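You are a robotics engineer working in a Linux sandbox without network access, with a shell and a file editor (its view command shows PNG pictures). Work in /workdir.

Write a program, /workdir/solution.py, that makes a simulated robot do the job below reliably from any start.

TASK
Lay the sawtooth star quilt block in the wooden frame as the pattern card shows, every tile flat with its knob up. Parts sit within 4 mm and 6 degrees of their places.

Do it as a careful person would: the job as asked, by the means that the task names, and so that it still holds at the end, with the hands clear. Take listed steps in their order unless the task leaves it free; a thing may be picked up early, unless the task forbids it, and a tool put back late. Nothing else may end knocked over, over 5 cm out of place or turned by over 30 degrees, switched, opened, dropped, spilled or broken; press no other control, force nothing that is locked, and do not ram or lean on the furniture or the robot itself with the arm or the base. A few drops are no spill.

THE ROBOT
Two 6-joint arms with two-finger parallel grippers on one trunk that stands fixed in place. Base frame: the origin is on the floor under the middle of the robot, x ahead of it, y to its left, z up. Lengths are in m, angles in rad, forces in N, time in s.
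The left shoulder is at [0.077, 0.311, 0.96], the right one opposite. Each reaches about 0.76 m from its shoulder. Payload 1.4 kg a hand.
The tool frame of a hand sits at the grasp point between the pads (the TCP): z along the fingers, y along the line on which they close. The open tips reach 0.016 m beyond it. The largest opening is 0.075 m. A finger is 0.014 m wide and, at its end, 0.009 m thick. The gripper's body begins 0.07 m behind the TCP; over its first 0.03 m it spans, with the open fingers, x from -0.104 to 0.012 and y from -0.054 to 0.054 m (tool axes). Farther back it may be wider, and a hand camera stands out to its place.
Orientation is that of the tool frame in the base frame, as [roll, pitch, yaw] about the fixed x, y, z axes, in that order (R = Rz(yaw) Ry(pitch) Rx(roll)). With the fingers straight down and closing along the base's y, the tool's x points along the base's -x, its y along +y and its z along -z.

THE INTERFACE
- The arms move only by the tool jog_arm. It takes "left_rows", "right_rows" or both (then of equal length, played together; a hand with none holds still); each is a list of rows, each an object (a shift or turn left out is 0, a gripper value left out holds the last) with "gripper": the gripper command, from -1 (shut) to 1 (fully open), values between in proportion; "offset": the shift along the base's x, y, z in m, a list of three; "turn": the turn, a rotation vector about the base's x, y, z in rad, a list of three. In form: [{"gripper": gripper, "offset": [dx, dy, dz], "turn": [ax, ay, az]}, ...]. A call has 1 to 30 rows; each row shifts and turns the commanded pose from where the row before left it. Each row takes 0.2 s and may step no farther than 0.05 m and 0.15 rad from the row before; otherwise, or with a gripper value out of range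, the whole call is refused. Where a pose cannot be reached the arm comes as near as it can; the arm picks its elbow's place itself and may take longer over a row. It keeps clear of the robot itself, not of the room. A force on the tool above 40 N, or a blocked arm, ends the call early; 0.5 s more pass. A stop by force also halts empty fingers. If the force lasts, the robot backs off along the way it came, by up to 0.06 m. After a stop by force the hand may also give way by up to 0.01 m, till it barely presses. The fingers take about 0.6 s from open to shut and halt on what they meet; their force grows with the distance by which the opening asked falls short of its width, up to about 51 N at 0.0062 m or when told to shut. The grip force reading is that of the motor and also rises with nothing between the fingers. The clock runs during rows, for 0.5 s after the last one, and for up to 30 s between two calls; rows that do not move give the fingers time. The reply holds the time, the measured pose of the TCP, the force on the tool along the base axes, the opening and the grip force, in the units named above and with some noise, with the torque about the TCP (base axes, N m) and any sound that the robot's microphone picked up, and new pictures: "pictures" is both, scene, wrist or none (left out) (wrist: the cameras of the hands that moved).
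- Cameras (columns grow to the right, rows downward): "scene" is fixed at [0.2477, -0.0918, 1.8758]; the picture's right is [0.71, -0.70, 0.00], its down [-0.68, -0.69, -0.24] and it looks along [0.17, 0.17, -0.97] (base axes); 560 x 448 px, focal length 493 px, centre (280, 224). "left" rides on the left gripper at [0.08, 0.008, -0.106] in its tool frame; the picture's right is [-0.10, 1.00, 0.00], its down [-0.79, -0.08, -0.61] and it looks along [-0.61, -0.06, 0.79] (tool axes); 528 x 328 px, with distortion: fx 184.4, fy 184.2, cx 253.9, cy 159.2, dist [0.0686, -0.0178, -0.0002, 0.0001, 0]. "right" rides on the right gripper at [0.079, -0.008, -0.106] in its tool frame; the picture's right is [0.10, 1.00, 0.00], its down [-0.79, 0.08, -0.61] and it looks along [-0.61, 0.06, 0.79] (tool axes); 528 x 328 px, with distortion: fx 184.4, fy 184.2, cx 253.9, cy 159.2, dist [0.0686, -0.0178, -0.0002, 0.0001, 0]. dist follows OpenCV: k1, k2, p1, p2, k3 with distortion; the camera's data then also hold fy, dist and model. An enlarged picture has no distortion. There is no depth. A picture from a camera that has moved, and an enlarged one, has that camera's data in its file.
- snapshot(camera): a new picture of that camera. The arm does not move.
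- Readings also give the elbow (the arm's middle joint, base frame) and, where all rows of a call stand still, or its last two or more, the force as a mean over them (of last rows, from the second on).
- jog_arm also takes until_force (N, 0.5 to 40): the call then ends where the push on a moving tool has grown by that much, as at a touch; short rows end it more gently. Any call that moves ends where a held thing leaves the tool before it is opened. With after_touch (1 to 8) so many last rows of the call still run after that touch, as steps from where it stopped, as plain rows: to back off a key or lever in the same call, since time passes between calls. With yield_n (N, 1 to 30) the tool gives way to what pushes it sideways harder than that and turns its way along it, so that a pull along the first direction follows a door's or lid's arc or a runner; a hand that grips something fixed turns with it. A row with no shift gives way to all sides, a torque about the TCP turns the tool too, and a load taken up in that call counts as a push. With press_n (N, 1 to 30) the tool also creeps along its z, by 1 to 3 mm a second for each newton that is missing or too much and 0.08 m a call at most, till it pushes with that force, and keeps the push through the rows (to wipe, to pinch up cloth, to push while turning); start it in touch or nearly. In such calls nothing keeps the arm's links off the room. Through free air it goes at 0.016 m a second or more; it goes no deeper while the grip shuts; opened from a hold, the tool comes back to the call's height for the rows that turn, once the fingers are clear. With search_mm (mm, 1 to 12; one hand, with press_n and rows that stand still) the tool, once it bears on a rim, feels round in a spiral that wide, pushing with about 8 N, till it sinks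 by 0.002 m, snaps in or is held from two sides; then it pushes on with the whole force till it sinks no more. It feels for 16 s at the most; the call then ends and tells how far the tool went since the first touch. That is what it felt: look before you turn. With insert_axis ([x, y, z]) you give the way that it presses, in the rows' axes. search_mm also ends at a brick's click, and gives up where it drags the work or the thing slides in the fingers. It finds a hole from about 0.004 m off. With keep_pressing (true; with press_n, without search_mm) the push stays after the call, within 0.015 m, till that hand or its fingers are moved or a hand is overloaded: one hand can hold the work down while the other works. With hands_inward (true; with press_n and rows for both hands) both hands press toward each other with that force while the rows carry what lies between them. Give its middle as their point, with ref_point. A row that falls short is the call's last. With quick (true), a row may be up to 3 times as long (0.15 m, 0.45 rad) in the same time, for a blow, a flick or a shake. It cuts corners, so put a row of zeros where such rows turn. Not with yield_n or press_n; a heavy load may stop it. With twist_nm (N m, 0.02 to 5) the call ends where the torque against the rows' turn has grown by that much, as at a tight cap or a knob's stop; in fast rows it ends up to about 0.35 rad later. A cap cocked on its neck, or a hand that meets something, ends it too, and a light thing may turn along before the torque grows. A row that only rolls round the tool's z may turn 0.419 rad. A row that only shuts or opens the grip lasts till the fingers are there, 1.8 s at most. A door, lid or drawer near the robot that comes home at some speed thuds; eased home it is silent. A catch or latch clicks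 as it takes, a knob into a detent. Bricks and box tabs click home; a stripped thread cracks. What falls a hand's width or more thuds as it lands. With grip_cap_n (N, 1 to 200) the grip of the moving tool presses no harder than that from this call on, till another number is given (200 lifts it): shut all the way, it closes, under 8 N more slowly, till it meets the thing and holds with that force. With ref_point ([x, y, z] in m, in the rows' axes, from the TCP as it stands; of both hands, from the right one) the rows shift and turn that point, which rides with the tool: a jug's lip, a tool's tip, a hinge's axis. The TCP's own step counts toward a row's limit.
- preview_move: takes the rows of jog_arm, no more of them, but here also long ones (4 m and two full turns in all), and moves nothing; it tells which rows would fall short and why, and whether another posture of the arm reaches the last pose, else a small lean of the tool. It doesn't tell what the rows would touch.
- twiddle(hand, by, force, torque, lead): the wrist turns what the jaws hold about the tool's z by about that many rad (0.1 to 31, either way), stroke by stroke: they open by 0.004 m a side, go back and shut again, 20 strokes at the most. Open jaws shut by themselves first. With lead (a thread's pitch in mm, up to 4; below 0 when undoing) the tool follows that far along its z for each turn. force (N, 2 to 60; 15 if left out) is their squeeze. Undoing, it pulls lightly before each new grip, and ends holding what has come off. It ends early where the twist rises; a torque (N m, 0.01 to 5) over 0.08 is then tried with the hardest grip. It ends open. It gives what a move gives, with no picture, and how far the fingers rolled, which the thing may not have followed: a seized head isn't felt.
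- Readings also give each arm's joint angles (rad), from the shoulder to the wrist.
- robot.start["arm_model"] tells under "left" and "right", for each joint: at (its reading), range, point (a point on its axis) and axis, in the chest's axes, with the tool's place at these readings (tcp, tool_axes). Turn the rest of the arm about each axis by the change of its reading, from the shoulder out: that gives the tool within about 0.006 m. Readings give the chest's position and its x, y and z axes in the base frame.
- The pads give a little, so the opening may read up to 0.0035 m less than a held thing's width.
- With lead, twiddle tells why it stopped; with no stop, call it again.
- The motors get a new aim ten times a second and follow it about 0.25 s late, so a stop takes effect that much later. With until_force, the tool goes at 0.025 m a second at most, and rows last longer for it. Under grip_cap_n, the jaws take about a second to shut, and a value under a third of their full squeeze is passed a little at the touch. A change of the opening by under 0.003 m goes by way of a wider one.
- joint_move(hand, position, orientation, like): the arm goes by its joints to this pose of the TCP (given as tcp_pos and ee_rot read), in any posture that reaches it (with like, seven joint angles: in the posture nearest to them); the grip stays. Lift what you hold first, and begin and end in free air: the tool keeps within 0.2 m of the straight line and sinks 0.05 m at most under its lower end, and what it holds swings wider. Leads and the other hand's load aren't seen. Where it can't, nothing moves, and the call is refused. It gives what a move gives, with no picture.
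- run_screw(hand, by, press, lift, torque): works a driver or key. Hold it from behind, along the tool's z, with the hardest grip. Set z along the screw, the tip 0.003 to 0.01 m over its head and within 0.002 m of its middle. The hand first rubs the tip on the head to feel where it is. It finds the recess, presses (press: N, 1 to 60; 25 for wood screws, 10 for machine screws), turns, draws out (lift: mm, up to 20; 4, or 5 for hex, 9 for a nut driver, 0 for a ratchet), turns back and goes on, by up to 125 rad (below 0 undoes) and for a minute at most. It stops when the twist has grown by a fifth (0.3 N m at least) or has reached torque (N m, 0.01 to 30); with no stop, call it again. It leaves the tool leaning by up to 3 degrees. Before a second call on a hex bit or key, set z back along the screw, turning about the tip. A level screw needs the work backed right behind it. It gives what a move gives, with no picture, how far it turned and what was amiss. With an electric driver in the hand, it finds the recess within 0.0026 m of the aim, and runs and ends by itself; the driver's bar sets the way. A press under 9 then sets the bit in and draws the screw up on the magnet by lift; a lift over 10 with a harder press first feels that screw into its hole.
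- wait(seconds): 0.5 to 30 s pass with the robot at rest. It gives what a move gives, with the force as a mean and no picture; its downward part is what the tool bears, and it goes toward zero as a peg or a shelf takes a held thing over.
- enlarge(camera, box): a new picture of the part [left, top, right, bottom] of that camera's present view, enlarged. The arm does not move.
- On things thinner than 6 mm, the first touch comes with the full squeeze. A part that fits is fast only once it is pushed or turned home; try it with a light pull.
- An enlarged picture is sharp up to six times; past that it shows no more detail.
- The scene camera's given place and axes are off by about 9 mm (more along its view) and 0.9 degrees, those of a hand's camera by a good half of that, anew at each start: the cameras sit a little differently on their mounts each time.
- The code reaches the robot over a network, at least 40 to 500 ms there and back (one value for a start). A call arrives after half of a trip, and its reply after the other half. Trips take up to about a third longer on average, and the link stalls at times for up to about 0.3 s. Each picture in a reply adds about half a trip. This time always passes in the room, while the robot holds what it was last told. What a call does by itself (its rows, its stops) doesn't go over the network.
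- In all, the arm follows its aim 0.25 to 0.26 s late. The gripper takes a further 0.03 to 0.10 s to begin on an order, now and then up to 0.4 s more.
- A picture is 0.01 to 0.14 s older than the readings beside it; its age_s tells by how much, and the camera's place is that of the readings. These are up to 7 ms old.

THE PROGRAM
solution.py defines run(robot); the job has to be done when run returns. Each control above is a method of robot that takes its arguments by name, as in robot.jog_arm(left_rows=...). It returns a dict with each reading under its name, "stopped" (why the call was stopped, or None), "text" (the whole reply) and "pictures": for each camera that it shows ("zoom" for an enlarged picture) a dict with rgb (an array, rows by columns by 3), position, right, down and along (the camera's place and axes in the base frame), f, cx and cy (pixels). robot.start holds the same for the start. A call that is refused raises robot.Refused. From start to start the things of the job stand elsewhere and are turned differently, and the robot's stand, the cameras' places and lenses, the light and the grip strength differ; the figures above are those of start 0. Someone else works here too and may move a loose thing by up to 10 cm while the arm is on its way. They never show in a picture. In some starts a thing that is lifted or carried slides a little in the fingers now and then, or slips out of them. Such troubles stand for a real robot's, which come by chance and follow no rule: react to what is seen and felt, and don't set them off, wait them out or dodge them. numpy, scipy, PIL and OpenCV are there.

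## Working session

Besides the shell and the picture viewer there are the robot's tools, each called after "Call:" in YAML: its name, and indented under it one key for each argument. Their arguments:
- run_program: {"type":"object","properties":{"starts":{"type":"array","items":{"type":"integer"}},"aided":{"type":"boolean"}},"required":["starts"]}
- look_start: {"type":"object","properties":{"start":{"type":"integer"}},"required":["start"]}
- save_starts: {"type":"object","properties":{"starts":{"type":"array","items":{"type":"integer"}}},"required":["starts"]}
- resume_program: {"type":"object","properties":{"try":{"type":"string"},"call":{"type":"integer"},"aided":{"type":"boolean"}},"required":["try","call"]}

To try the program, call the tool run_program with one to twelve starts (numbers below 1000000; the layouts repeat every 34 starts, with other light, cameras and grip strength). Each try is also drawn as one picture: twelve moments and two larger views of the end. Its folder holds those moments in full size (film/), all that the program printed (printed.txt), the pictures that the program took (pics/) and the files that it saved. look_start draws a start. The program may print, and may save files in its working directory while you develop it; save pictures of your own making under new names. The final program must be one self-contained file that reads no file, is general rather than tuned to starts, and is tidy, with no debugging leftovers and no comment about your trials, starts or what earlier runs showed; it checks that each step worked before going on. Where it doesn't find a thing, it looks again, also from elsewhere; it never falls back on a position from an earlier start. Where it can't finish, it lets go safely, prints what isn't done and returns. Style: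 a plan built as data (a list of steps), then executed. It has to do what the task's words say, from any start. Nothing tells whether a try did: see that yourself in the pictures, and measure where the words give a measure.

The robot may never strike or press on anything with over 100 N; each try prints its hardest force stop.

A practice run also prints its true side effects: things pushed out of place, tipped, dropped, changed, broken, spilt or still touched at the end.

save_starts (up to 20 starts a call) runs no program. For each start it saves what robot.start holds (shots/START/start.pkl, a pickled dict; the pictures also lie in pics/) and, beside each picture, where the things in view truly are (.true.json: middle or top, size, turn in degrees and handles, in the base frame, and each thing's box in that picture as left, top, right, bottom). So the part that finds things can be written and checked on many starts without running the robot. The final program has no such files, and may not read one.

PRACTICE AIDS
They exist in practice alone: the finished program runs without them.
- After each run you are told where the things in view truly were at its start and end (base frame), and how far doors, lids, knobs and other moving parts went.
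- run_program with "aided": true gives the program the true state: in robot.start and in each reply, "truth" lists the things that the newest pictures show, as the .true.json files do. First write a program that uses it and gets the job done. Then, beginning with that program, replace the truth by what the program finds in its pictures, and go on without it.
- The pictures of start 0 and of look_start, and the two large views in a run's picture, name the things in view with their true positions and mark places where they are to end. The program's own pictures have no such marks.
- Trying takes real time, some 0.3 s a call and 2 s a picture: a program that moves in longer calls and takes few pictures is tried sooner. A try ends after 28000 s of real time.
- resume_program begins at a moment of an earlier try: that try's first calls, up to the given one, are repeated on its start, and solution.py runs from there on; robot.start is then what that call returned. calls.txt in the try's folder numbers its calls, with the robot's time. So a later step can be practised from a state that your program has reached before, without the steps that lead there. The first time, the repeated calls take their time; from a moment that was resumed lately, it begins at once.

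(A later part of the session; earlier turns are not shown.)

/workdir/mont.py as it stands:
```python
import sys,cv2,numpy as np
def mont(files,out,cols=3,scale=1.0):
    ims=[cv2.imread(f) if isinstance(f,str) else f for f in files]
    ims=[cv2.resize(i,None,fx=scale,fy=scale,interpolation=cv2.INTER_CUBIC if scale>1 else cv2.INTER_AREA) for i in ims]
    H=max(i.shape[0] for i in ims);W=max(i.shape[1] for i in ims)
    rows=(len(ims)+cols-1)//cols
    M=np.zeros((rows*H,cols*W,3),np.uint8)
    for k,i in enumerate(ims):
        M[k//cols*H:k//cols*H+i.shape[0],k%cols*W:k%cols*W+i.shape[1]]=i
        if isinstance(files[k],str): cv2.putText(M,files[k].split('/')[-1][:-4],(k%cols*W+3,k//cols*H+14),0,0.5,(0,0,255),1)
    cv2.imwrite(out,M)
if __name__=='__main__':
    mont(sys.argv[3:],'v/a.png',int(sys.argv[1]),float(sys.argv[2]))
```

```bash
cd /workdir; cat src/d_arm.py src/e_routes.py
```

```text
# ---------------------------------------------------------------- the arms

# Joints, from the trunk out: swing, shoulder, elbow, wrist pitch, wrist yaw, wrist roll.
ROOTS = {"left": np.array([0.06, 0.3, 0.96]), "right": np.array([0.06, -0.3, 0.96])}
OUTWARD = {"left": 1, "right": -1}
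SHOULDER_OUT, UPPER_ARM, FOREARM, WRIST, STRAIGHT = 0.02, 0.264, 0.2522, 0.074, 0.2402
WRIST_TO_TCP = np.array([0.044, 0.0, 0.1663])
LOWER = np.array([-2.3, -1.3, STRAIGHT + 0.1, -1.46, -1.4, -1.96])
UPPER = np.array([2.3, 1.98, 2.85, 1.46, 1.4, 1.96])
SHOULDER = 1

# A joint at rest sticks until its aim is farther off than its friction band. A brief pulse
# of the aim past a threshold moves it by a share of the excess; the first two need two rows.
BAND = np.array([0.007, 0.029, 0.017, 0.021, 0.017, 0.016])
BAND_MIDDLE = np.array([0, -0.003, -0.004, 0, 0, 0])
PULSE_THRESHOLD = np.array([0.009, 0.038, 0.028, 0.029, 0.026, 0.024])
PULSE_SHARE = np.array([0.8, 1.1, 0.5, 0.4, 0.35, 0.5])
PULSE_SCATTER = np.array([0.003, 0.0025, 0.003, 0.0012, 0.0015, 0.0015])
PULSE_LONG = np.array([1, 1, 0, 0, 0, 0])
PULSE_LIMIT = 0.022

# The hand, in the tool frame. A finger: (z, x of its far edge, thickness), from the tip back.
FINGER = [(0.016, -0.0061, 0.0027), (-0.01, -0.0254, 0.0074), (-0.07, -0.07, 0.031)]
FINGER_NEAR = 0.0061
PALM = prism(np.array([[-0.104, -0.054], [0.012, -0.054], [0.012, 0.054], [-0.104, 0.054]]), -0.1, -0.07)
CAMERA = np.array([[x, y, z] for x, z in ((0.097, -0.093), (0.111, -0.111)) for y in (-0.03, 0, 0.03)])
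WIDEST = 0.075


def hand_pose(place, heading, lean):
    """The fingers point down and, by lean, toward heading; the camera is behind them."""
    return flat_pose(place, heading) @ make_pose((0, np.pi - lean, 0))


def forward(side, joints):
    swing, upper, elbow, pitch, yaw, roll = joints
    angles = np.array([upper, upper + elbow - STRAIGHT, upper + elbow + pitch])
    links = np.array([UPPER_ARM, FOREARM, WRIST])
    wrist = (SHOULDER_OUT + links @ np.sin(angles), 0, links @ np.cos(angles))
    return (flat_pose(ROOTS[side], swing) @ make_pose((0, angles[2], 0), wrist) @ make_pose((-yaw, 0, 0))
            @ make_pose((0, 0, roll)) @ make_pose(shift=WRIST_TO_TCP))


def inverse(side, hands):
    """The joints for one or many poses; out of reach, the elbow is bent the wrong way."""
    axes = hands[..., :3, :3]
    x, y, z = np.moveaxis(hands[..., :3, 3] - axes @ WRIST_TO_TCP - ROOTS[side], -1, 0)
    swing = np.arctan2(y, x)
    cos, sin = np.cos(swing)[..., None], np.sin(swing)[..., None]
    ahead, left = cos * axes[..., 0, :] + sin * axes[..., 1, :], cos * axes[..., 1, :] - sin * axes[..., 0, :]
    down = np.arctan2(ahead[..., 2], axes[..., 2, 2]) % (2 * np.pi)
    out, z = np.hypot(x, y) - SHOULDER_OUT - WRIST * np.sin(down), z - WRIST * np.cos(down)
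    stretch = (out ** 2 + z ** 2 - UPPER_ARM ** 2 - FOREARM ** 2) / (2 * UPPER_ARM * FOREARM)
    bend = np.arccos(np.clip(stretch, -1, 1)) - np.maximum(stretch - 1, 0)
    upper = np.arctan2(out, z) - np.arctan2(FOREARM * np.sin(bend), UPPER_ARM + FOREARM * np.cos(bend))
    return np.stack([swing, upper, bend + STRAIGHT, down - upper - bend - STRAIGHT,
                     np.arcsin(np.clip(left[..., 2], -1, 1)), np.arctan2(left[..., 0], left[..., 1])], -1)


def gravity_levers(joints):
    """Roughly how the arm's weight bears on each joint."""
    upper, elbow, pitch = np.moveaxis(joints[..., 1:4], -1, 0)
    hand = 0.15 * np.sin(upper + elbow + pitch)
    fore = hand + 0.38 * np.sin(upper + elbow - STRAIGHT)
    return np.stack([0 * hand, fore + 0.53 * np.sin(upper), fore, hand, 0 * hand, 0 * hand], -1)


def finger_bodies(width):
    """Convex pieces of both fingers, in the tool frame."""
    slices = [[(x, width / 2 + y, z) for x in (far, FINGER_NEAR) for y in (0, thick)] for z, far, thick in FINGER]
    return [np.array(slices[i] + slices[i + 1]) * [1, sign, 1] for i in (0, 1) for sign in (1, -1)]


def finger_edges(width):
    """The outline of the open fingers as their own camera sees it."""
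    (tip, far, thick), (back, back_far, back_thick) = FINGER[:2]
    corners = np.array([(back_far, 0, back), (far, 0, tip), (FINGER_NEAR, 0, tip), (FINGER_NEAR, thick, tip),
                        (FINGER_NEAR, back_thick, back)]) + [0, width / 2, 0]
    inward = np.array([(0, 1, 0), (0, 1, 0), (0, 0, -1), (0, -1, 0)])
    return np.vstack([edge(corners[i] * mirror, corners[i + 1] * mirror, inward[i] * mirror, count, 1)
                      for mirror in ([1, 1, 1], [1, -1, 1]) for i, count in enumerate((20, 10, 4, 20))])


class Calibration:
    """A Kalman filter over the small errors of both arms and over the frame's pose."""

    ARM_SPREAD = np.repeat([0.035, 0.025, 0.007, 0.0015, 0.015, 0.006], [6, 6, 3, 3, 3, 3])
    PARTS = {"left": slice(0, 24), "right": slice(24, 48)}
    NOISE = np.repeat([0.006, 0.0012], 3)

    def __init__(self):
        self.state = np.r_[np.zeros(48), 0.45, 0.0, 0.75, 0.0]
        self.covariance = np.diag(np.r_[self.ARM_SPREAD, self.ARM_SPREAD, 0.3, 0.3, 0.02, 1.0] ** 2)

    def errors(self, side, state=None):
        """An arm's joint offsets, its sag, and the misplacement of its tool and of its root."""
        own = (self.state if state is None else state)[self.PARTS[side]]
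        root = make_pose(own[18:21], own[21:] + ROOTS[side]) @ make_pose(shift=-ROOTS[side])
        return own[:6], own[6:12], make_pose(own[12:15], own[15:18]), root

    def hand(self, side, joints, state=None):
        """Where the hand truly is when the joints read so."""
        offsets, sag, tool, root = self.errors(side, state)
        return root @ forward(side, joints + offsets + sag * gravity_levers(joints)) @ tool

    def joints(self, side, hands):
        offsets, sag, tool, root = self.errors(side)
        joints = inverse(side, inv(root) @ hands @ inv(tool)) - offsets
        return joints - sag * gravity_levers(joints)

    def frame(self, state=None):
        *place, yaw = (self.state if state is None else state)[48:]
        return flat_pose(place, yaw)

    def learn(self, side, joints, view, fit):
        """Take in one sight of the frame."""
        seen = inv(view.hand) @ fit.pose

        def miss(state):
            return difference(self.hand(side, joints, state) @ seen, self.frame(state))

        error = miss(self.state)
        slopes = np.array([miss(self.state + step) - error for step in np.eye(52) * 1e-6]).T / 1e-6
        noise = np.diag(self.NOISE ** 2) + 4 * inv(fit.information)
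        wander = [0.001, 0.001, 0, 0.006]
        spread = slopes @ self.covariance @ slopes.T + noise
        if error @ np.linalg.solve(spread, error) > 30:
            wander = [0.1, 0.1, 0, 0.5]
        self.covariance[48:, 48:] += np.diag(np.square(wander))
        gain = self.covariance @ slopes.T @ inv(slopes @ self.covariance @ slopes.T + noise)
        self.state = self.state - gain @ error
        self.covariance = self.covariance - gain @ slopes @ self.covariance


class Link:
    """The robot, with its newest readings."""

    def __init__(self, robot):
        self.robot, self.readings = robot, robot.start

    def call(self, control, **arguments):
        try:
            reply = getattr(self.robot, control)(**arguments)
        except self.robot.Refused as refusal:
            raise Trouble(f"{control} was refused: {refusal}") from None
        if "left_tcp_pos" in reply:
            self.readings = reply
        return reply


def camera_pose(picture):
    axes = np.array([picture["right"], picture["down"], picture["along"]]).T
    return make_pose(Rotation.from_matrix(axes).as_rotvec(), picture["position"])


class Arm:
    """One arm: moves that allow for its joints' friction, its gripper and its camera."""

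    def __init__(self, link, side, calibration):
        self.link, self.side, self.calibration = link, side, calibration
        picture = link.readings["pictures"][side]
        self.mount = inv(self.read_pose()) @ camera_pose(picture)
        self.lens, self.picture_size = picture, picture["rgb"].shape[1::-1]
        self.aim, self.aim_sure = self.joints, False        # the commanded joints
        self.thresholds = np.array([PULSE_THRESHOLD] * 2)
        self.tile = self.grip = None    # the held tile and its pose in the tool frame

    def read_pose(self):
        turn = Rotation.from_euler("xyz", self.link.readings[f"{self.side}_ee_rot"])
        return make_pose(turn.as_rotvec(), self.link.readings[f"{self.side}_tcp_pos"])

    @property
    def joints(self):
        return inverse(self.side, self.read_pose())

    @property
    def hand(self):
        return self.calibration.hand(self.side, self.joints)

    @property
    def width(self):
        return self.link.readings[f"{self.side}_gripper_width"]

    def joints_for(self, hand):
        return np.clip(self.calibration.joints(self.side, hand), LOWER - 0.03, UPPER + 0.03)

    def jacobian(self, point):
        """How a pose that rides with the tool moves with each joint."""
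        joints, here = self.joints, self.hand @ point
        return np.array([difference(self.calibration.hand(self.side, joints + step) @ point, here)
                         for step in np.eye(6) * 1e-5]).T / 1e-5

    def take_command(self):
        """Give the arm an absolute aim where it stands; rows only count from the last aim."""
        aim = self.joints + BAND_MIDDLE
        pose = forward(self.side, aim)
        with suppress(Trouble):
            self.link.call("joint_move", hand=self.side, position=pose[:3, 3].tolist(),
                           orientation=Rotation.from_matrix(pose[:3, :3]).as_euler("xyz").tolist(),
                           like=list(self.link.readings[f"{self.side}_joint angles"]))
            self.aim, self.aim_sure = aim, True
        dbg("take command", self.side, self.aim_sure)  #D

    def send(self, aims, width=None):
        """Play joint aims, a row each. Tells why the robot stopped, if it did."""
        rows = []
        for aim in aims:
            whole = difference(forward(self.side, aim), forward(self.side, self.aim))
            parts = int(max(norm(whole[:3]) / 0.146, norm(whole[3:]) / 0.049)) + 1
            poses = [forward(self.side, joints) for joints in np.linspace(self.aim, aim, parts + 1)]
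            for step in map(difference, poses[1:], poses):
                rows.append({"turn": step[:3].tolist(), "offset": step[3:].tolist()})
            self.aim = aim
        if width is not None:
            rows[0]["gripper"] = 2 * width / WIDEST - 1
        for first in range(0, len(rows), 30):
            stopped = self.link.call("jog_arm", **{f"{self.side}_rows": rows[first:first + 30]})["stopped"]
            if stopped:
                dbg("STOP", self.side, stopped, self.link.readings["text"][:200])  #D
                self.aim, self.aim_sure = self.joints, False
                return stopped
        return None

    def set_width(self, width):
        self.send([self.joints + BAND_MIDDLE] * 3, width)

    def follow(self, path, width=None, pace=1.0):
        """Move through a finely spaced joint path, each aim led by the joint's friction."""
        poses = [forward(self.side, joints) for joints in path]
        steps = np.array(list(map(difference, poses[1:], poses)))
        lengths = np.maximum(norm(steps[:, :3], axis=1) / 0.11, norm(steps[:, 3:], axis=1) / 0.036) / pace
        lengths = np.r_[0, np.cumsum(lengths + 1e-9)]
        speeds = np.array([0.5] + [1] * int(np.ceil(max(lengths[-1] - 1.35, 0))) + [0.6, 0.25])
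        marks = np.cumsum(speeds) / speeds.sum() * lengths[-1]
        rows = np.array([np.interp(marks, lengths, joint) for joint in path.T]).T
        leads = BAND * np.clip(np.diff(rows, axis=0, prepend=path[:1]) / 0.0003, -1, 1)
        aims = rows + BAND_MIDDLE + leads
        stopped = self.send([*aims, aims[-1]], width)
        record("moves", side=self.side, start=path[0], goal=path[-1], lead=leads[-1], aim=aims[-1], q=self.joints, stopped=stopped, last=rows[-1] - rows[-2])  #D
        if stopped and norm(difference(self.read_pose(), poses[-1])[3:]) > 0.02:
            raise Trouble(f"the {self.side} arm was stopped: {stopped}")

    def straight(self, start, end):
        """The joint path on which the hand goes straight between two poses."""
        step = difference(end, start)
        return self.joints_for(np.array([nudged(start, step * share) for share in np.linspace(0, 1, 9)]))

    def slide(self, hand, width=None):
        """A short, slow, straight move."""
        path = self.straight(self.hand, hand)
        self.follow(np.vstack([self.joints, path[1:]]), width, 0.5)

    def lowest(self, hand):
        bodies = [*finger_bodies(self.width)[:2], PALM, CAMERA]
        if self.tile:
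            bodies.append(apply(self.grip, tile_body(self.tile.kind)))
        return apply(hand, np.vstack(bodies))[:, 2].min()

    def travel(self, hand, clearance, width=None):
        """Go up to where all of the hand is above clearance, across, and down to a pose."""
        def above(pose):
            return raised(pose, max(clearance - self.lowest(pose), 0))

        if not self.aim_sure:
            self.take_command()
        up, down = self.straight(self.hand, above(self.hand)), self.straight(above(hand), hand)
        across = np.linspace(up[-1], down[0], 40)
        for joints in across[1:-1]:
            for _ in range(3):
                lack = clearance - self.lowest(self.calibration.hand(self.side, joints))
                joints[SHOULDER] -= max(lack, 0) / 0.45
        self.follow(np.vstack([self.joints, up[1:], across, down]), width)

    def pulse(self, step):
        """Turn the joints by a few milliradians each, and learn their thresholds from it."""
        step = step / max(1, abs(step).max() / PULSE_LIMIT)
        start, which = self.joints, ((step > 0).astype(int), np.arange(6))
        swing = np.sign(step) * self.thresholds[which] + step / PULSE_SHARE
        middle = start + BAND_MIDDLE
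        self.send([middle, middle + swing * PULSE_LONG, middle + swing, middle])
        short = (step - (self.joints - start)) * np.sign(step) / PULSE_SHARE
        self.thresholds[which] += np.clip(0.5 * short, -0.004, 0.004)
        self.thresholds = np.clip(self.thresholds, 0.4 * PULSE_THRESHOLD, PULSE_THRESHOLD + 0.025)
        record("pulses", side=self.side, start=start, step=step, swing=swing, got=self.joints - start)  #D

    def trim(self, point, goal, weights, pulses=4):
        """Pulse a pose that rides with the tool toward goal, till its weighted error is under 1.

        Each pulse uses the set of joints that promises the least error, their scatter included."""
        for _ in range(pulses):
            error = weights @ difference(goal, self.hand @ point)
            if norm(error) < 1:
                break
            slopes = weights @ self.jacobian(point)
            options = []
            for used in np.ndindex(*[2] * 6):
                part = slopes * used
                step = np.linalg.solve(part.T @ part + np.eye(6) / 0.04 ** 2, part.T @ error)
                cost = norm(error - part @ step) ** 2 + norm(part * PULSE_SCATTER) ** 2 + norm(step / 0.04) ** 2
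                options.append((cost, step))
            step = min(options, key=lambda option: option[0])[1]
            if not step.any():
                break
            self.pulse(step)

    def look(self, toward=None, span=None):
        """A picture: the whole, or a part span pixels wide about a place in the tool frame."""
        size = np.array(self.picture_size)
        box = [0, 0, *size.tolist()]
        if toward is not None:
            local = apply(inv(self.mount), toward)
            middle = local[:2] / max(local[2], 0.01) * self.lens["f"] + [self.lens["cx"], self.lens["cy"]]
            part = size * np.clip(span / size[0], 1 / 6, 1)
            corner = np.clip(middle - part / 2, 0, size - part)
            box = np.r_[corner, corner + part].astype(int).tolist()
        picture = self.link.call("enlarge", camera=self.side, box=box)["pictures"]["zoom"]
        hand = self.hand
        mount = inv(self.read_pose()) @ camera_pose(picture)
        mount[:3, 3] = self.mount[:3, 3]
        view = View(picture, hand @ mount, hand)
        view.hidden = view.covering([apply(hand, body) for body in [*finger_bodies(self.width), PALM]])
        record("views", side=self.side, q=self.joints, width=self.width, picture=picture, camera=view.camera, hand=hand, grip=self.grip, frame=self.calibration.frame(), time=self.link.readings["time_s"])  #D
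        return view

    def look_at(self, place, size):
        """A picture of about this size around a place."""
        toward = apply(inv(self.hand), place)
        return self.look(toward, size * self.lens["f"] / apply(inv(self.mount), toward)[2])

    def find_fingers(self):
        """Correct the camera's place on the hand by where it sees the open fingers."""
        view = self.look((0, 0, 0.005), 200)
        edges = finger_edges(self.width)
        slack = np.repeat([0.004, 0.02], 3)
        fit = fit_dark_on_pale(view, view.hand, lambda eye: edges, 0.016, slack, 0 * view.hidden)
        dbg("fingers", self.side, fit.support, 1000 * (inv(view.hand) @ fit.pose)[:3, 3])  #D
        if fit.support < 0.8:
            return False
        self.mount[:3, 3] -= (inv(view.hand) @ fit.pose)[:3, 3]
        return True


# ---------------------------------------------------------------- choosing grasps and routes

HEADINGS = np.arange(24) * np.pi / 12
LEANS = np.radians([-20, -10, 0, 6, 12, 18, 24, 30, 35, 40, 44, 47])
OPENING = 0.03          # of the fingers about a knob
RELAY_COST = 2.5        # of setting a tile down on its way, to take it anew


def grasp_pose(heading, lean):
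    """The hand's pose in a tile's axes: the pads on the knob, the tips just over the tile."""
    pad, tips = 0.009, 0.0025
    height = TILE_THICK + tips + (FINGER[0][0] - pad) * np.cos(lean) + FINGER_NEAR * abs(np.sin(lean))
    return hand_pose((0, 0, height), heading, lean) @ make_pose(shift=(0, 0, -pad))


GRASPS = np.array([[grasp_pose(heading, lean) for lean in LEANS] for heading in HEADINGS])
BULK = np.vstack([CAMERA, PALM[:4], (PALM[:4] + np.roll(PALM[:4], 1, 0)) / 2])
TIPS = np.array([(x, sign * (OPENING / 2 + thick / 2), z) for z, far, thick in FINGER[:2]
                 for x in (far, FINGER_NEAR) for sign in (1, -1)])


@dataclass
class Room:
    """What a hand has to keep clear of."""
    frame: np.ndarray
    card: np.ndarray
    tiles: list = field(default_factory=list)       # poses

    def clearance(self, points):
        """How far the points stay off the board, the frame, the tiles and the card."""
        x, y, z = np.moveaxis(apply(inv(self.frame), points), -1, 0)
        clear = np.minimum(z, np.maximum(np.maximum(abs(x), abs(y)) - FRAME_OUTER, z - RIM_TOP))
        for pose in self.tiles:
            off = points - pose[:3, 3]
            clear = np.minimum(clear, np.maximum(norm(off[..., :2], axis=-1) - 0.025, off[..., 2] - KNOB_TOP))
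        if self.card is not None:
            x, y, z = np.moveaxis(apply(inv(self.card), points), -1, 0)
            clear = np.minimum(clear, np.maximum(np.maximum(abs(y) - 1.4 * CARD_BLOCK, x - 0.8 * CARD_BLOCK), z))
        return clear

    def cost(self, arm, hands):
        """How awkward each of these poses is for an arm; infinite if it cannot take it."""
        joints = arm.calibration.joints(arm.side, hands)
        margins = np.minimum(joints - LOWER, UPPER - joints)
        cost = 6 * (np.maximum([0.3, 0.2, 0.55, 0.3, 0.3, 0.3] - margins, 0) ** 2).sum(-1)
        cost += 0.6 * joints[..., 4] ** 2 + 0.06 * joints[..., 5] ** 2 + 3 * (1 + hands[..., 2, 2])
        cost[margins.min(-1) < 0] = np.inf
        open_ = np.isfinite(cost)
        axes, places = np.swapaxes(hands[open_][:, :3, :3], 1, 2), hands[open_][:, None, :3, 3]
        clear = self.clearance(BULK @ axes + places).min(-1)
        crowding = np.where(clear > 0.002, 2 * np.maximum(1 - clear / 0.03, 0) ** 2, np.inf)
        for pose in self.tiles:
            off = TIPS @ axes + places - apply(pose, UP * KNOB_TOP)
            crowding += 2 * ((norm(off[..., :2], axis=-1) < KNOB_RADIUS + 0.006) & (off[..., 2] < 0.003)).any(-1)
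        cost[open_] += crowding
        return cost


class Routes:
    """The least cost of getting a tile into a slot, directly or by way of free spots."""

    def __init__(self, arms, room, slot, spots, spot_costs):
        self.room, self.spots = room, spots
        self.goals = [room.frame @ pose for pose in slot.turns()]
        self.holding = {arm: room.cost(arm, np.array(self.goals)[:, None, None] @ GRASPS).min(0) for arm in arms}
        turned = (np.arange(len(HEADINGS))[:, None] + np.arange(len(HEADINGS))) % len(HEADINGS)
        at_spots = {arm: costs[:, turned] for arm, costs in spot_costs.items()}  # spot, yaw, heading, lean
        for _ in range(2):
            self.lying = np.min([(at_spots[arm] + self.holding[arm]).min((2, 3)) for arm in arms], 0)
            self.lying += RELAY_COST + np.array([extra for _, extra in spots])[:, None]
            for arm in arms:
                onward = (at_spots[arm] + self.lying[:, :, None, None]).min((0, 1))
                self.holding[arm] = np.minimum(self.holding[arm], onward)

    def best_grasp(self, arm, pose, room, staying=0.0):
        """The cost and the grasp with which an arm best takes a tile; staying favours its posture."""
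        hands = pose @ GRASPS
        costs = room.cost(arm, hands) + self.holding[arm]
        costs += staying * norm(hands[..., :3, :3] - arm.hand[:3, :3], axis=(-1, -2))
        best = np.unravel_index(costs.argmin(), costs.shape)
        return costs[best], GRASPS[best]

    def destination(self, arm):
        """Where the arm best puts the tile that it holds, and whether that is the slot."""
        poses = self.goals + [flat_pose(place, yaw) for place, _ in self.spots for yaw in HEADINGS]
        costs = self.room.cost(arm, np.array(poses) @ inv(arm.grip))
        costs[len(self.goals):] += np.minimum(self.lying.ravel(), 100)
        if not np.isfinite(costs.min()):
            raise Trouble("there is nowhere to put the tile")
        return poses[costs.argmin()], costs.argmin() < len(self.goals)
```

```bash
cd /workdir; cat src/f_job.py src/g_dev.py; cat debug.py L.py
```

```text
# ---------------------------------------------------------------- the job

CARRY_HEIGHT = 0.052        # over the board
PICK_HOVER = 0.03
# Places to look at: in the base frame for the frame; from the frame for the card and the tiles.
FRAME_LOOKOUTS = [(0.42, -0.03), (0.45, -0.2), (0.45, 0.15), (0.55, 0.0), (0.3, 0.0)]
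CARD_LOOKOUTS = [(0.3, 0), (0.3, 0.15), (0.3, -0.15), (0.2, 0), (0.4, 0), (0.25, 0.35), (0.25, -0.35)]
TILE_LOOKOUTS = [(-0.08, 0.3), (0.17, 0.32), (0.2, 0.0), (-0.12, 0.0), (-0.08, -0.3), (0.17, -0.32)]
MORE_LOOKOUTS = [(x, y) for y in (-0.5, -0.18, 0.18, 0.5) for x in (-0.15, 0.05, 0.27)]


class Job:
    def __init__(self, robot):
        self.link, self.calibration = Link(robot), Calibration()
        self.arms = [Arm(self.link, side, self.calibration) for side in ROOTS]
        self.slots = block_slots()
        self.tiles = []         # the loose tiles that are known
        self.ground = []        # places where tiles have lain, so the table is there
        self.card = None
        self.working = None     # the arm that is out over the table
        import debug; debug.CLOCK[0] = lambda: self.link.readings["time_s"]  #D

    # ------------------------------------------------------------ getting about

    @property
    def frame(self):
        return self.calibration.frame()

    def laid(self):
        return [slot for slot in self.slots if slot.laid is not None]

    def room(self, without=None):
        poses = [tile.pose for tile in self.tiles if tile is not without]
        return Room(self.frame, self.card, poses + [self.frame @ slot.laid for slot in self.laid()])

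    def go(self, arm, hand, width=None):
        """Travel to a pose, once the other arm is out of the way."""
        if self.working is not arm:
            self.park()
        self.working = arm
        arm.travel(hand, self.frame[2, 3] + CARRY_HEIGHT, width)

    def park(self):
        arm, self.working = self.working, None
        if arm:
            rest = forward(arm.side, [0.7 * OUTWARD[arm.side], 0.1, 1.75, 1.29, 0, 0])
            arm.travel(rest, self.frame[2, 3] + 2 * CARRY_HEIGHT)

    def look_over(self, place, standoff, arms=None, swing=0.0):
        """Point the camera of the better placed arm at a place, turned by swing from straight on."""
        back = make_pose(shift=(0, 0, -standoff))
        hands = np.array([hand_pose(place, heading, lean) @ back for heading in HEADINGS
                          for lean in np.radians([0, 10, 20, 30, 40, 50])])
        options = []
        for arm in arms or self.arms:
            rolls = self.calibration.joints(arm.side, hands)[:, 5]
            costs = self.room().cost(arm, hands) + (rolls - swing) ** 2 + 0.3 * (arm is not self.working)
            options.append((costs.min(), arm, hands[costs.argmin()]))
        cost, arm, hand = min(options, key=lambda option: option[0])
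        if not np.isfinite(cost):
            return self.look_over(place, standoff + 0.06, arms, swing) if standoff < 0.5 else None
        self.go(arm, hand, None if arm.tile else WIDEST)
        return arm

    # ------------------------------------------------------------ finding things

    def knobs(self, frame, but=None):
        return [apply(frame @ slot.laid, knob_body()) for slot in self.laid() if slot is not but]

    def sight_frame(self, arm, view, error, search=False):
        """The frame's pose as this picture shows it, or None; the calibration learns from it."""
        held = [apply(view.hand @ arm.grip, tile_body(arm.tile.kind))] if arm.tile else []
        guess = spot_frame(view, self.frame[2, 3]) if search else self.frame
        fit = fit_frame(view, guess, error, held + self.knobs(guess))
        spread = np.sqrt(np.diag(inv(fit.information)))
        dbg("frame", fit.support, fit.samples, 1000 * difference(fit.pose, self.frame), "sd", 1000 * spread)  #D
        if fit.support < 0.6 or fit.samples < 100 or tilt_of(fit.pose) > 0.15 or spread[3:].max() > 0.004:
            return None
        quarters = round((yaw_of(self.frame) - yaw_of(fit.pose)) / (np.pi / 2))
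        fit.pose = fit.pose @ flat_pose((0, 0, 0), quarters * np.pi / 2)
        self.calibration.learn(arm.side, arm.joints, view, fit)
        return fit.pose

    def find_frame(self, arms=None):
        """Look for the frame where it was last seen, then all over the table."""
        for place in [self.frame[:2, 3], *FRAME_LOOKOUTS]:
            arm = self.look_over((*place, self.frame[2, 3]), 0.22, arms)
            if arm and self.sight_frame(arm, arm.look(), 0.02, search=True) is not None:
                return
        raise Trouble("the frame was not found")

    def calibrate(self, arm):
        """Learn where an arm's camera sits and how its readings err."""
        for place in FRAME_LOOKOUTS:
            if self.look_over((*place, self.frame[2, 3]), 0.22, [arm]) and arm.find_fingers():
                break
        else:
            raise Trouble(f"the {arm.side} camera does not make out its fingers")
        if self.sight_frame(arm, arm.look(), 0.02, search=True) is None:
            self.find_frame([arm])
        for standoff, swing in ((0.12, 1.2), (0.12, -1.2), (0.1, 0)):
            self.look_over(self.frame[:3, 3], standoff, [arm], swing)
            view = arm.look_at(self.frame[:3, 3], 0.4)
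            if self.sight_frame(arm, view, 0.02) is None:
                self.sight_frame(arm, arm.look(), 0.02, search=True)

    def read_card(self):
        for offset in CARD_LOOKOUTS:
            arm = self.look_over(self.frame[:3, 3] + (*offset, 0.08), 0.36)
            if not arm:
                continue
            wide = arm.look()
            for outline in many_coloured(wide)[:3]:
                ray = np.r_[(outline.mean(0) - wide.centre) / wide.f, 1]
                view = arm.look(apply(arm.mount, ray), 2.6 * np.ptp(outline, axis=0).max())
                for block in filter(None, (read_block(view, shape, self.slots) for shape in many_coloured(view))):
                    self.card, colours = block
                    for slot, colour in zip(self.slots, colours):
                        slot.colour = colour
                    dbg("card", self.card[:3, 3], self.card[:3, 2], view.camera[:3, 3], [c[0] for c in colours])  #D
                    return
        raise Trouble("the pattern card could not be read")

    def missing(self, colour):
        """How many tiles of a colour are neither laid nor known to lie about."""
        wanted = sum(slot.colour == colour and slot.laid is None for slot in self.slots)
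        return wanted - sum(tile.colour == colour for tile in self.tiles)

    def unknown_patches(self, view, colour):
        """Places with a patch of a colour that no known thing accounts for."""
        known = [tile.pose for tile in self.tiles if tile.colour == colour]
        known += [self.frame @ slot.laid for slot in self.laid() if slot.colour == colour]
        outline = OUTLINES[KIND_OF[colour]]
        bodies = [apply(pose, prism(outline * 1.35, -0.003, TILE_THICK + 0.003)) for pose in known]
        if colour == "yellow":
            bodies.append(apply(self.frame, prism(ring(12)[:, :2] * (PLATE_HALF + 0.003), PLATE_TOP, RIM_TOP)))
        places = colour_patches(view, colour, self.frame[2, 3] + 0.005, view.covering(bodies))
        return [place for place in places if place[0] > 0.1 and apply(inv(self.card), place)[2] > -0.02
                and min(norm((place - root)[:2]) for root in ROOTS.values()) < 0.8]

    def note_tile(self, view, colour, place):
        """Add the tile that a picture shows near place to the known ones."""
        fit = spot_tile(view, colour, place - UP * 0.005, 0.03)
        height = fit.pose[2, 3] - self.frame[2, 3]
        dbg("spot", colour, fit.support, fit.samples, fit.pose[:3, 3] * 1000, np.degrees(tilt_of(fit.pose)), np.degrees(yaw_of(fit.pose)))  #D
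        if fit.support < 0.5 or fit.samples < 45 or not -0.035 < height < 0.05 or tilt_of(fit.pose) > 0.9:
            return
        if any(slot.colour == colour and apart(self.frame @ slot.laid, fit.pose) < 0.012 for slot in self.laid()):
            return
        self.tiles = [tile for tile in self.tiles if tile.colour != colour or apart(tile.pose, fit.pose) > 0.02]
        self.tiles.append(Tile(colour, fit.pose))
        self.ground.append(fit.pose[:2, 3])

    def scan(self, arm):
        """Look closely at whatever the arm's camera shows that may be an unknown tile."""
        wide, tried = arm.look(), []
        while True:
            places = [(colour, place) for colour in KIND_OF if self.missing(colour) > 0
                      for place in self.unknown_patches(wide, colour)
                      if norm(wide.local(place)) < 0.55 and all(norm(place - other) > 0.015 for other in tried)]
            if not places:
                return
            place = min((place for _, place in places), key=lambda place: norm(wide.local(place)))
            view = arm.look_at(place, 0.26)
            tried.append(place)
            for colour, other in places:
                if other is place or view.sees(view.project(other + ring(6) * 0.035)[None]).all():
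                    tried.append(other)
                    self.note_tile(view, colour, other)

    def survey(self, lookouts=TILE_LOOKOUTS):
        """Look over the table till all tiles are known."""
        for offset in lookouts:
            if all(self.missing(colour) <= 0 for colour in KIND_OF):
                return
            arm = self.look_over(self.frame[:3, 3] + (*offset, 0), 0.22)
            if arm:
                self.scan(arm)
        dbg("missing", [self.missing(colour) for colour in KIND_OF])  #D

    def search_near(self, place):
        """Find a tile again that is no longer where it was."""
        offset = place[:2] - self.frame[:2, 3]
        self.survey([offset, *TILE_LOOKOUTS])

    # ------------------------------------------------------------ routes

    def free_spots(self, kind, room):
        """Places to set a tile down, each with a cost that is least close beside the frame."""
        radius = norm(OUTLINES[kind], axis=1).max()
        ground = cv2.convexHull(np.float32([*self.ground, *square_outline(FRAME_OUTER, room.frame[:3, 3])]))
        spots = []
        for x in np.arange(-0.2, 0.21, 0.04):
            for y in np.arange(-0.4, 0.41, 0.04):
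                place = room.frame[:3, 3] + (x, y, 0)
                off_frame = abs(apply(inv(room.frame), place)).max() - FRAME_OUTER
                off_tiles = min((norm((pose[:3, 3] - place)[:2]) for pose in room.tiles), default=1) - 0.045
                if min(off_frame, off_tiles) > radius + 0.008 and cv2.pointPolygonTest(ground, place[:2], False) > 0:
                    spots.append((place, 2.0 * (abs(x - 0.02) + radius > 0.155 or abs(y) + radius > 0.32)))
        return spots or [(apply(room.frame, UP * PLATE_TOP), 0.0)]

    def routes(self, slots):
        """The routes into these slots, which take the same kind of tile."""
        room = self.room()
        spots = self.free_spots(slots[0].kind, room)
        hands = np.array([flat_pose(place) for place, _ in spots])[:, None, None] @ GRASPS
        spot_costs = {arm: room.cost(arm, hands) for arm in self.arms}
        return [Routes(self.arms, room, slot, spots, spot_costs) for slot in slots]

    def choose(self, slot):
        """The arm, the tile and the routes for a slot, with the later slots of its colour in mind."""
        if not any(tile.colour == slot.colour for tile in self.tiles):
            self.survey(TILE_LOOKOUTS + MORE_LOOKOUTS)
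        tiles = [tile for tile in self.tiles if tile.colour == slot.colour]
        if not tiles:
            raise Trouble(f"no {slot.colour} tile was found")
        others = [other for other in self.slots if other.colour == slot.colour and other.laid is None and other is not slot]
        routes = self.routes([slot, *others][:len(tiles)])
        costs = np.array([[[route.best_grasp(arm, tile.pose, self.room(tile))[0] + 0.2 * (arm is not self.working)
                            for arm in self.arms] for tile in tiles] for route in routes])
        index = linear_sum_assignment(np.minimum(costs.min(2), 100) * np.r_[1.01, np.ones(len(routes) - 1)][:, None])[1][0]
        dbg("choose", slot.colour, slot.pose[:2, 3] * 1000, costs[0, index], tiles[index].pose[:3, 3] * 1000)  #D
        if not np.isfinite(costs[0, index].min()):
            raise Trouble(f"a {slot.colour} tile is out of reach")
        return self.arms[costs[0, index].argmin()], tiles[index], routes[0]

    # ------------------------------------------------------------ taking and setting down

    def sight_tile(self, arm, tile, error):
        """Measure a loose tile anew; one that is gone is searched for."""
        view = arm.look_at(apply(tile.pose, UP * TILE_THICK), 0.17)
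        sunk = abs(apply(inv(self.frame), tile.pose[:3, 3])).max() < FRAME_INNER
        fit = fit_tile(view, tile.colour, tile.pose, min(error, 0.008), slack_of(0.15, 0.2, 0.01, 0.01), sunk=sunk)
        if fit.support < 0.7:
            fit = max(fit, spot_tile(view, tile.colour, tile.pose[:3, 3], 0.03), key=lambda fit: fit.support)
        dbg("tile", tile.colour, fit.support, fit.samples, 1000 * difference(fit.pose, tile.pose))  #D
        if fit.support < 0.45 or fit.samples < 35:
            self.tiles.remove(tile)
            self.search_near(tile.pose[:3, 3])
            raise Trouble(f"a {tile.colour} tile is not where it was")
        turns = Slot(tile.kind, fit.pose, None).turns()
        tile.pose = min(turns, key=lambda pose: norm(pose - tile.pose))

    def sight_held(self, arm, view, sunk=False, hidden=None):
        """Measure how the tile sits in the fingers."""
        tile, guess = arm.tile, view.hand @ arm.grip
        fit = fit_tile(view, tile.colour, guess, 0.003, slack_of(0.05, 0.08, 0.003, 0.003), hidden, sunk)
        if fit.support < 0.65:
            fits = [fit, fit_tile(view, tile.colour, guess, 0.012, slack_of(0.3, 0.3, 0.01, 0.01), hidden, sunk),
                    spot_tile(view, tile.colour, guess[:3, 3], 0.012, hidden)]
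            fit = max(fits, key=lambda fit: fit.support)
        pose = min(Slot(tile.kind, fit.pose, None).turns(), key=lambda pose: norm(pose - guess))
        dbg("held", fit.support, fit.samples, 1000 * difference(inv(view.hand) @ pose, arm.grip), arm.width)  #D
        if fit.support < 0.35 or norm(apply(inv(view.hand) @ pose, UP * KNOB_TOP)) > 0.025:
            raise Trouble(f"the {tile.colour} tile is not in the fingers")
        arm.grip = inv(view.hand) @ pose

    @staticmethod
    def gripping(arm):
        return 0.006 < arm.width < 0.016

    def pick(self, arm, tile, routes):
        """Take a tile by its knob."""
        for attempt in range(3):
            cost, grasp = routes.best_grasp(arm, tile.pose, self.room(tile), min(attempt, 1.0))
            if not np.isfinite(cost):
                raise Trouble(f"the {arm.side} arm cannot take the {tile.colour} tile")
            hover = tile.pose @ raised(grasp, PICK_HOVER)
            off = difference(hover, arm.hand)
            if attempt and norm(off[:3]) < 0.3 and norm(off[3:5]) < 0.014:
                break
            self.go(arm, hover, OPENING)
            self.sight_tile(arm, tile, 0.015)
        dbg("grasp", arm.side, cost, np.degrees(np.pi - tilt_of(grasp)), arm.joints_for(tile.pose @ grasp))  #D
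        arm.slide(tile.pose @ raised(grasp, 0.004))
        pad = make_pose(shift=(0, 0, 0.009))
        for _ in range(3):
            self.sight_tile(arm, tile, 0.005)
            goal = tile.pose @ grasp @ pad
            axes = (tile.pose @ flat_pose((0, 0, 0), yaw_of(grasp @ hand_pose((0, 0, 0), 0, 0))))[:3, :3].T
            weights = block_diag(np.eye(3) / 0.08, axes / [[0.0018], [0.004], [0.0015]])
            error = norm(weights @ difference(goal, arm.hand @ pad))
            dbg("pick error", error, 1000 * axes @ difference(goal, arm.hand @ pad)[3:])  #D
            arm.trim(pad, goal, weights)
            if error < 5:
                break
        dbg("pick left", 1000 * axes @ difference(goal, arm.hand @ pad)[3:])  #D
        arm.set_width(0.0)
        if not self.gripping(arm):
            dbg("width", arm.width)  #D
            self.back_off(arm)
            raise Trouble(f"the fingers missed the knob of a {tile.colour} tile")
        self.tiles.remove(tile)
        arm.tile, arm.grip = tile, inv(arm.hand) @ tile.pose
        arm.grip[1, 3] = 0
        arm.slide(raised(arm.hand, PICK_HOVER))
        self.sight_held(arm, arm.look(apply(arm.grip, UP * TILE_THICK), 190))
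        dbg("grip", 1000 * difference(inv(arm.grip), grasp))  #D

    def back_off(self, arm):
        """Open the fingers and lift them off the knob."""
        arm.set_width(OPENING)
        arm.tile = arm.grip = None
        arm.slide(raised(arm.hand, PICK_HOVER + 0.005))

    def set_down(self, arm, pose):
        """Put the held tile on a free spot."""
        tile = arm.tile
        self.go(arm, raised(pose, 0.025) @ inv(arm.grip))
        self.sight_held(arm, arm.look(apply(arm.grip, UP * TILE_THICK), 190))
        arm.slide(raised(pose, 0.003) @ inv(arm.grip))
        arm.trim(arm.grip, raised(pose, 0.001), np.diag(1 / np.array([0.1, 0.1, 0.2, 0.01, 0.01, 0.002])), 2)
        tile.pose = flat_pose((*(arm.hand @ arm.grip)[:2, 3], pose[2, 3]), yaw_of(arm.hand @ arm.grip))
        self.tiles.append(tile)
        self.back_off(arm)
        self.sight_tile(arm, tile, 0.008)

    # ------------------------------------------------------------ laying a tile in the frame

    def gaps(self, kind, pose):
        """The gaps that a tile at this pose in the frame leaves to what is about it."""
        outline = outline_at(kind, pose)
        others = [outline_at(slot.kind, slot.laid) for slot in self.laid() if apart(slot.laid, pose) < 0.075]
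        to_rim = FRAME_INNER - (outline @ ring(4)[:, :2].T).max(0)
        return np.r_[to_rim, [gap(outline, other) for other in [square_outline(PLATE_HALF), *others]]]

    def roomiest(self, kind, pose):
        """The pose near this one that leaves the widest gaps."""
        def tightness(shift):
            gaps = self.gaps(kind, make_pose(shift=(*shift / 1000, 0)) @ pose)
            return np.log(np.exp(-gaps / 0.0004).sum()) + 0.3 * shift @ shift

        shift = minimize(tightness, np.zeros(2), method="Powell", options={"xtol": 0.02, "ftol": 0.001}).x
        return make_pose(shift=(*shift / 1000, 0)) @ pose

    def sight_over_frame(self, arm):
        """A picture from over the frame, and the frame's pose in it."""
        view = arm.look((0.008, 0, 0.026), 320)
        frame = self.sight_frame(arm, view, 0.007)
        if frame is None:
            view = arm.look()
            frame = self.sight_frame(arm, view, 0.025)
        if frame is None:
            self.find_frame([arm])
            raise Trouble("the frame is not where it was")
        return view, frame

    def sight_laid(self, view, frame, slot, guess, cover=(), flat=False):
        """The fit of the tile in a slot, in the frame's axes."""
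        slack = slack_of(0.005, 0.05, 0.003, 0.0003) if flat else slack_of(0.1, 0.1, 0.004, 0.004)
        hidden = view.covering([*cover, *self.knobs(frame, slot)])
        fit = fit_tile(view, slot.colour, frame @ guess, 0.002 if flat else 0.004, slack, hidden, sunk=True)
        fit.pose = inv(frame) @ fit.pose
        return fit

    def insert(self, arm, slot, goal):
        """Lower the held tile into its slot; goal is its pose there, in the frame's axes.

        The tile goes in by the shoulder alone, whose arc is true whatever the friction.
        Before that, the other joints put it where that arc leads through the opening."""
        depth = RIM_TOP - FLOOR_TOP
        self.go(arm, self.frame @ raised(goal, depth + 0.024) @ inv(arm.grip))
        entry, held = None, raised(goal, 0.03)
        for _ in range(16):
            view, frame = self.sight_over_frame(arm)
            self.sight_held(arm, view, held[2, 3] < RIM_TOP + 0.003, view.covering(self.knobs(frame)) if held[2, 3] < RIM_TOP + 0.01 else None)
            held = inv(frame) @ view.hand @ arm.grip
            if entry is None:
                cover = [apply(frame @ held, tile_body(slot.kind))]
                for other in self.laid():
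                    if apart(other.laid, goal) < 0.05:
                        fit = self.sight_laid(view, frame, other, other.laid, cover, flat=True)
                        dbg("neighbour", fit.support, fit.samples, 1000 * difference(fit.pose, other.laid))  #D
                        if fit.support > 0.6 and fit.samples > 40:
                            other.laid = fit.pose
                entry = raised(self.roomiest(slot.kind, goal), depth - 0.001)
                dbg("entry", 1000 * difference(entry, goal)[3:5], 1000 * self.gaps(slot.kind, entry).min())  #D
            heights = apply(held, tile_body(slot.kind)[:len(OUTLINES[slot.kind])])[:, 2]
            point = inv(arm.hand) @ view.hand @ arm.grip
            shift = arm.hand @ inv(view.hand) @ frame
            arc = block_diag(frame[:3, :3].T, frame[:3, :3].T) @ arm.jacobian(arm.grip)[:, SHOULDER]
            arc /= -arc[5]
            above = held[2, 3] - entry[2, 3]
            arriving = nudged(held, arc * max(above, 0))
            room = self.gaps(slot.kind, arriving).min()
            off = difference(entry, arriving)
            dbg("insert", "h", 1000 * (heights.min() - RIM_TOP), 1000 * (heights.max() - RIM_TOP), "off", 1000 * off, "room", 1000 * room)  #D
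            if heights.max() < PLATE_TOP - 0.0015 and norm(off[3:5]) < 0.005:
                break
            ready = shift @ nudged(entry, -arc * 0.004)
            if not np.isfinite(self.room().cost(arm, (ready @ inv(arm.grip))[None])[0]):
                raise Trouble("the tile has shifted in the fingers")
            if norm(off[3:5]) > 0.015 or norm(off[:3]) > 0.15:
                self.go(arm, raised(ready, 0.02) @ inv(arm.grip))
            elif above > 0.016 or norm(off[:3]) > 0.06:
                arm.slide(raised(ready, 0.005) @ inv(arm.grip))
                held = raised(entry, 0.007)
            elif above < 0.007 and np.ptp(heights) < 0.003 and room > 0.4 * self.gaps(slot.kind, entry).min() and norm(off[3:5]) < 0.0015:
                sink = (held[2, 3] - PLATE_TOP + 0.0045) / -arm.jacobian(arm.grip)[5, SHOULDER]
                arm.pulse(np.eye(6)[SHOULDER] * sink)
                held = goal
            else:
                lateral = np.eye(3) + np.outer(arc[3:], UP)
                lateral[2] = UP
                weights = block_diag(frame[:3, :3].T / [[0.025], [0.025], [0.012]], lateral @ frame[:3, :3].T / [[0.0004], [0.0004], [0.0022]])
                arm.trim(arm.grip, ready, weights)
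        else:
            raise Trouble(f"the {slot.colour} tile does not go in")
        snug = make_pose(shift=slot.snug + UP * (0.002 - depth + 0.001)) @ entry
        arm.trim(arm.grip, shift @ snug, np.diag(1 / np.array([0.05, 0.05, 0.03, 0.0008, 0.0008, 0.0015])), 2)
        dbg("release", 1000 * difference(inv(shift) @ arm.hand @ arm.grip, goal))  #D
        self.back_off(arm)
        view, frame = self.sight_over_frame(arm)
        self.judge(view, frame, slot, make_pose(shift=slot.snug / 2) @ goal)

    def judge(self, view, frame, slot, guess):
        """Check that a slot's tile lies flat in its place; if not, it counts as loose again."""
        fit = self.sight_laid(view, frame, slot, guess)
        off = min((difference(fit.pose, pose) for pose in slot.turns()), key=norm)
        dbg("judge", slot.colour, fit.support, fit.samples, 1000 * off)  #D
        if fit.support > 0.45 and norm(off[:2]) < 0.08 and abs(off[2]) < 0.08 and norm(off[3:5]) < 0.0035 and off[5] < 0.0025:
            slot.laid = self.sight_laid(view, frame, slot, flat_pose((*fit.pose[:2, 3], FLOOR_TOP), yaw_of(fit.pose)), flat=True).pose
            dbg("laid", 1000 * min((difference(slot.laid, pose) for pose in slot.turns()), key=norm)[2:5])  #D
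            return
        slot.laid = None
        self.tiles.append(Tile(slot.colour, frame @ (fit.pose if fit.support > 0.45 else guess)))
        raise Trouble(f"the {slot.colour} tile does not lie right")

    def recover(self, arm):
        """After a trouble: a tile that has left the fingers is searched for."""
        if arm.tile:
            place = (arm.hand @ arm.grip)[:3, 3]
            arm.slide(raised(arm.hand, max(self.frame[2, 3] + 0.04 - place[2], 0.002)))
            try:
                self.sight_held(arm, arm.look(apply(arm.grip, UP * TILE_THICK), 190))
            except Trouble:
                arm.tile = arm.grip = None
                self.search_near(place)

    def lay(self, slot):
        """Bring a tile into a slot, setting it down and taking it anew on the way if need be."""
        troubles = []
        for _ in range(10):
            try:
                if self.working and self.working.tile:
                    arm, routes = self.working, self.routes([slot])[0]
                else:
                    arm, tile, routes = self.choose(slot)
                    self.pick(arm, tile, routes)
                pose, direct = routes.destination(arm)
                dbg("destination", direct, pose[:3, 3] * 1000, arm.joints_for(pose @ inv(arm.grip)))  #D
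                if not direct:
                    self.set_down(arm, pose)
                    continue
                self.insert(arm, slot, inv(routes.room.frame) @ pose)
                return
            except Trouble as trouble:
                dbg("TROUBLE", trouble)  #D
                troubles.append(trouble)
                if len(troubles) > 5:
                    break
                if self.working:
                    self.recover(self.working)
        raise Trouble(f"a {slot.colour} tile was not laid: {troubles[-1] if troubles else 'no way to its slot'}")


def run(robot):
    job = Job(robot)
    plan = [*((job.calibrate, arm) for arm in job.arms), (job.read_card,), (job.survey,),
            *((job.lay, slot) for slot in job.slots[:LIMIT]), (job.park,)]
    try:
        for step, *arguments in plan:
            step(*arguments)
            save()  #D
    except Trouble as trouble:
        print(f"Not done: {trouble}.")
    finally:  #D
        save()  #D
LIMIT = 16  #D
import numpy as np,pickle,cv2
LOG={}; TEXT=[]; CLOCK=[lambda:0]
def fmt(a):
    if isinstance(a,np.ndarray): return np.array2string(a,precision=2,suppress_small=True,max_line_width=300)
    if isinstance(a,(float,np.floating)): return f'{a:.3f}'
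    return str(a)
def dbg(*a):
    line=f"{CLOCK[0]():6.1f} v{len(LOG.get('views',[]))-1} "+' '.join(map(fmt,a))
    with open('dbg.txt','a') as f: f.write(line+'\n')
def record(kind,**k):
    if 'picture' in k:
        p=dict(k['picture']); p['png']=cv2.imencode('.jpg',p.pop('rgb'),[cv2.IMWRITE_JPEG_QUALITY,98,cv2.IMWRITE_JPEG_SAMPLING_FACTOR,cv2.IMWRITE_JPEG_SAMPLING_FACTOR_444])[1]; k['picture']=p
    LOG.setdefault(kind,[]).append(k)
def save(): pickle.dump(LOG,open('log.pkl','wb'))
"""log helpers"""
import pickle,glob,cv2,numpy as np
import quilt as Q
from quilt import *
from mont import mont
np.set_printoptions(precision=2,suppress=True,linewidth=200)
def load(run): return pickle.load(open(f'/workdir/runs/{run}/log.pkl','rb'))
def mkview(d):
    p=dict(d['picture']); p['rgb']=cv2.imdecode(p['png'],cv2.IMREAD_COLOR)
    v=View(p,d['camera'],d['hand']); v.hidden=v.covering([apply(d['hand'],b) for b in [*finger_bodies(d['width']),PALM]]); v.raw=p['rgb']; return v
def img(d,label=None):
    im=cv2.imdecode(d['picture']['png'],cv2.IMREAD_COLOR)[...,::-1].copy()
    if label is not None: cv2.putText(im,str(label),(4,16),0,0.6,(0,0,255),2)
    return im
def show(log,idx,cols=3,scale=1.0,out='v/a.png'):
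    mont([cv2.resize(img(log['views'][i],i),(528,328)) for i in idx],out,cols,scale)
def draw(v,pose,edges,sc=2,im=None):
    if im is None: im=cv2.resize(v.raw[...,::-1].astype(np.uint8),None,fx=sc,fy=sc,interpolation=cv2.INTER_CUBIC)
    E=edges(apply(inv(pose),v.camera[:3,3]))
    for u,m in zip(v.project(apply(pose,E[:,:3])),E[:,9]): cv2.circle(im,tuple(np.round((u+.5)*sc-.5).astype(int).tolist()),1,(255,0,255) if m else (255,255,0),-1)
    return im
if __name__=='__main__':
    import sys
    show(load(sys.argv[1]),[int(a) for a in sys.argv[4:]],int(sys.argv[2]),float(sys.argv[3]))
```

```bash
cd /workdir; cat seg.py; python3 L.py 009_start7 3 1.0 33 35 37 39 41 43
```

```text
import sys,re
run,t0,t1=sys.argv[1],float(sys.argv[2]),float(sys.argv[3]); skip=sys.argv[4] if len(sys.argv)>4 else '^$'
for l in open(f'/workdir/runs/{run}/dbg.txt'):
    w=l.split()
    try: t=float(w[0])
    except: continue
    if t0<=t<=t1 and not re.search(skip,w[2]):
        l=re.sub(r' sd .*','',l); l=re.sub(r'-?\d+\.\d+',lambda m:f'{float(m.group()):.2f}' if abs(float(m.group()))<2 else f'{float(m.group()):.1f}',l)
        print(re.sub(r'\s+',' ',l).replace('[ ','[').replace(' ]',']').strip())
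```

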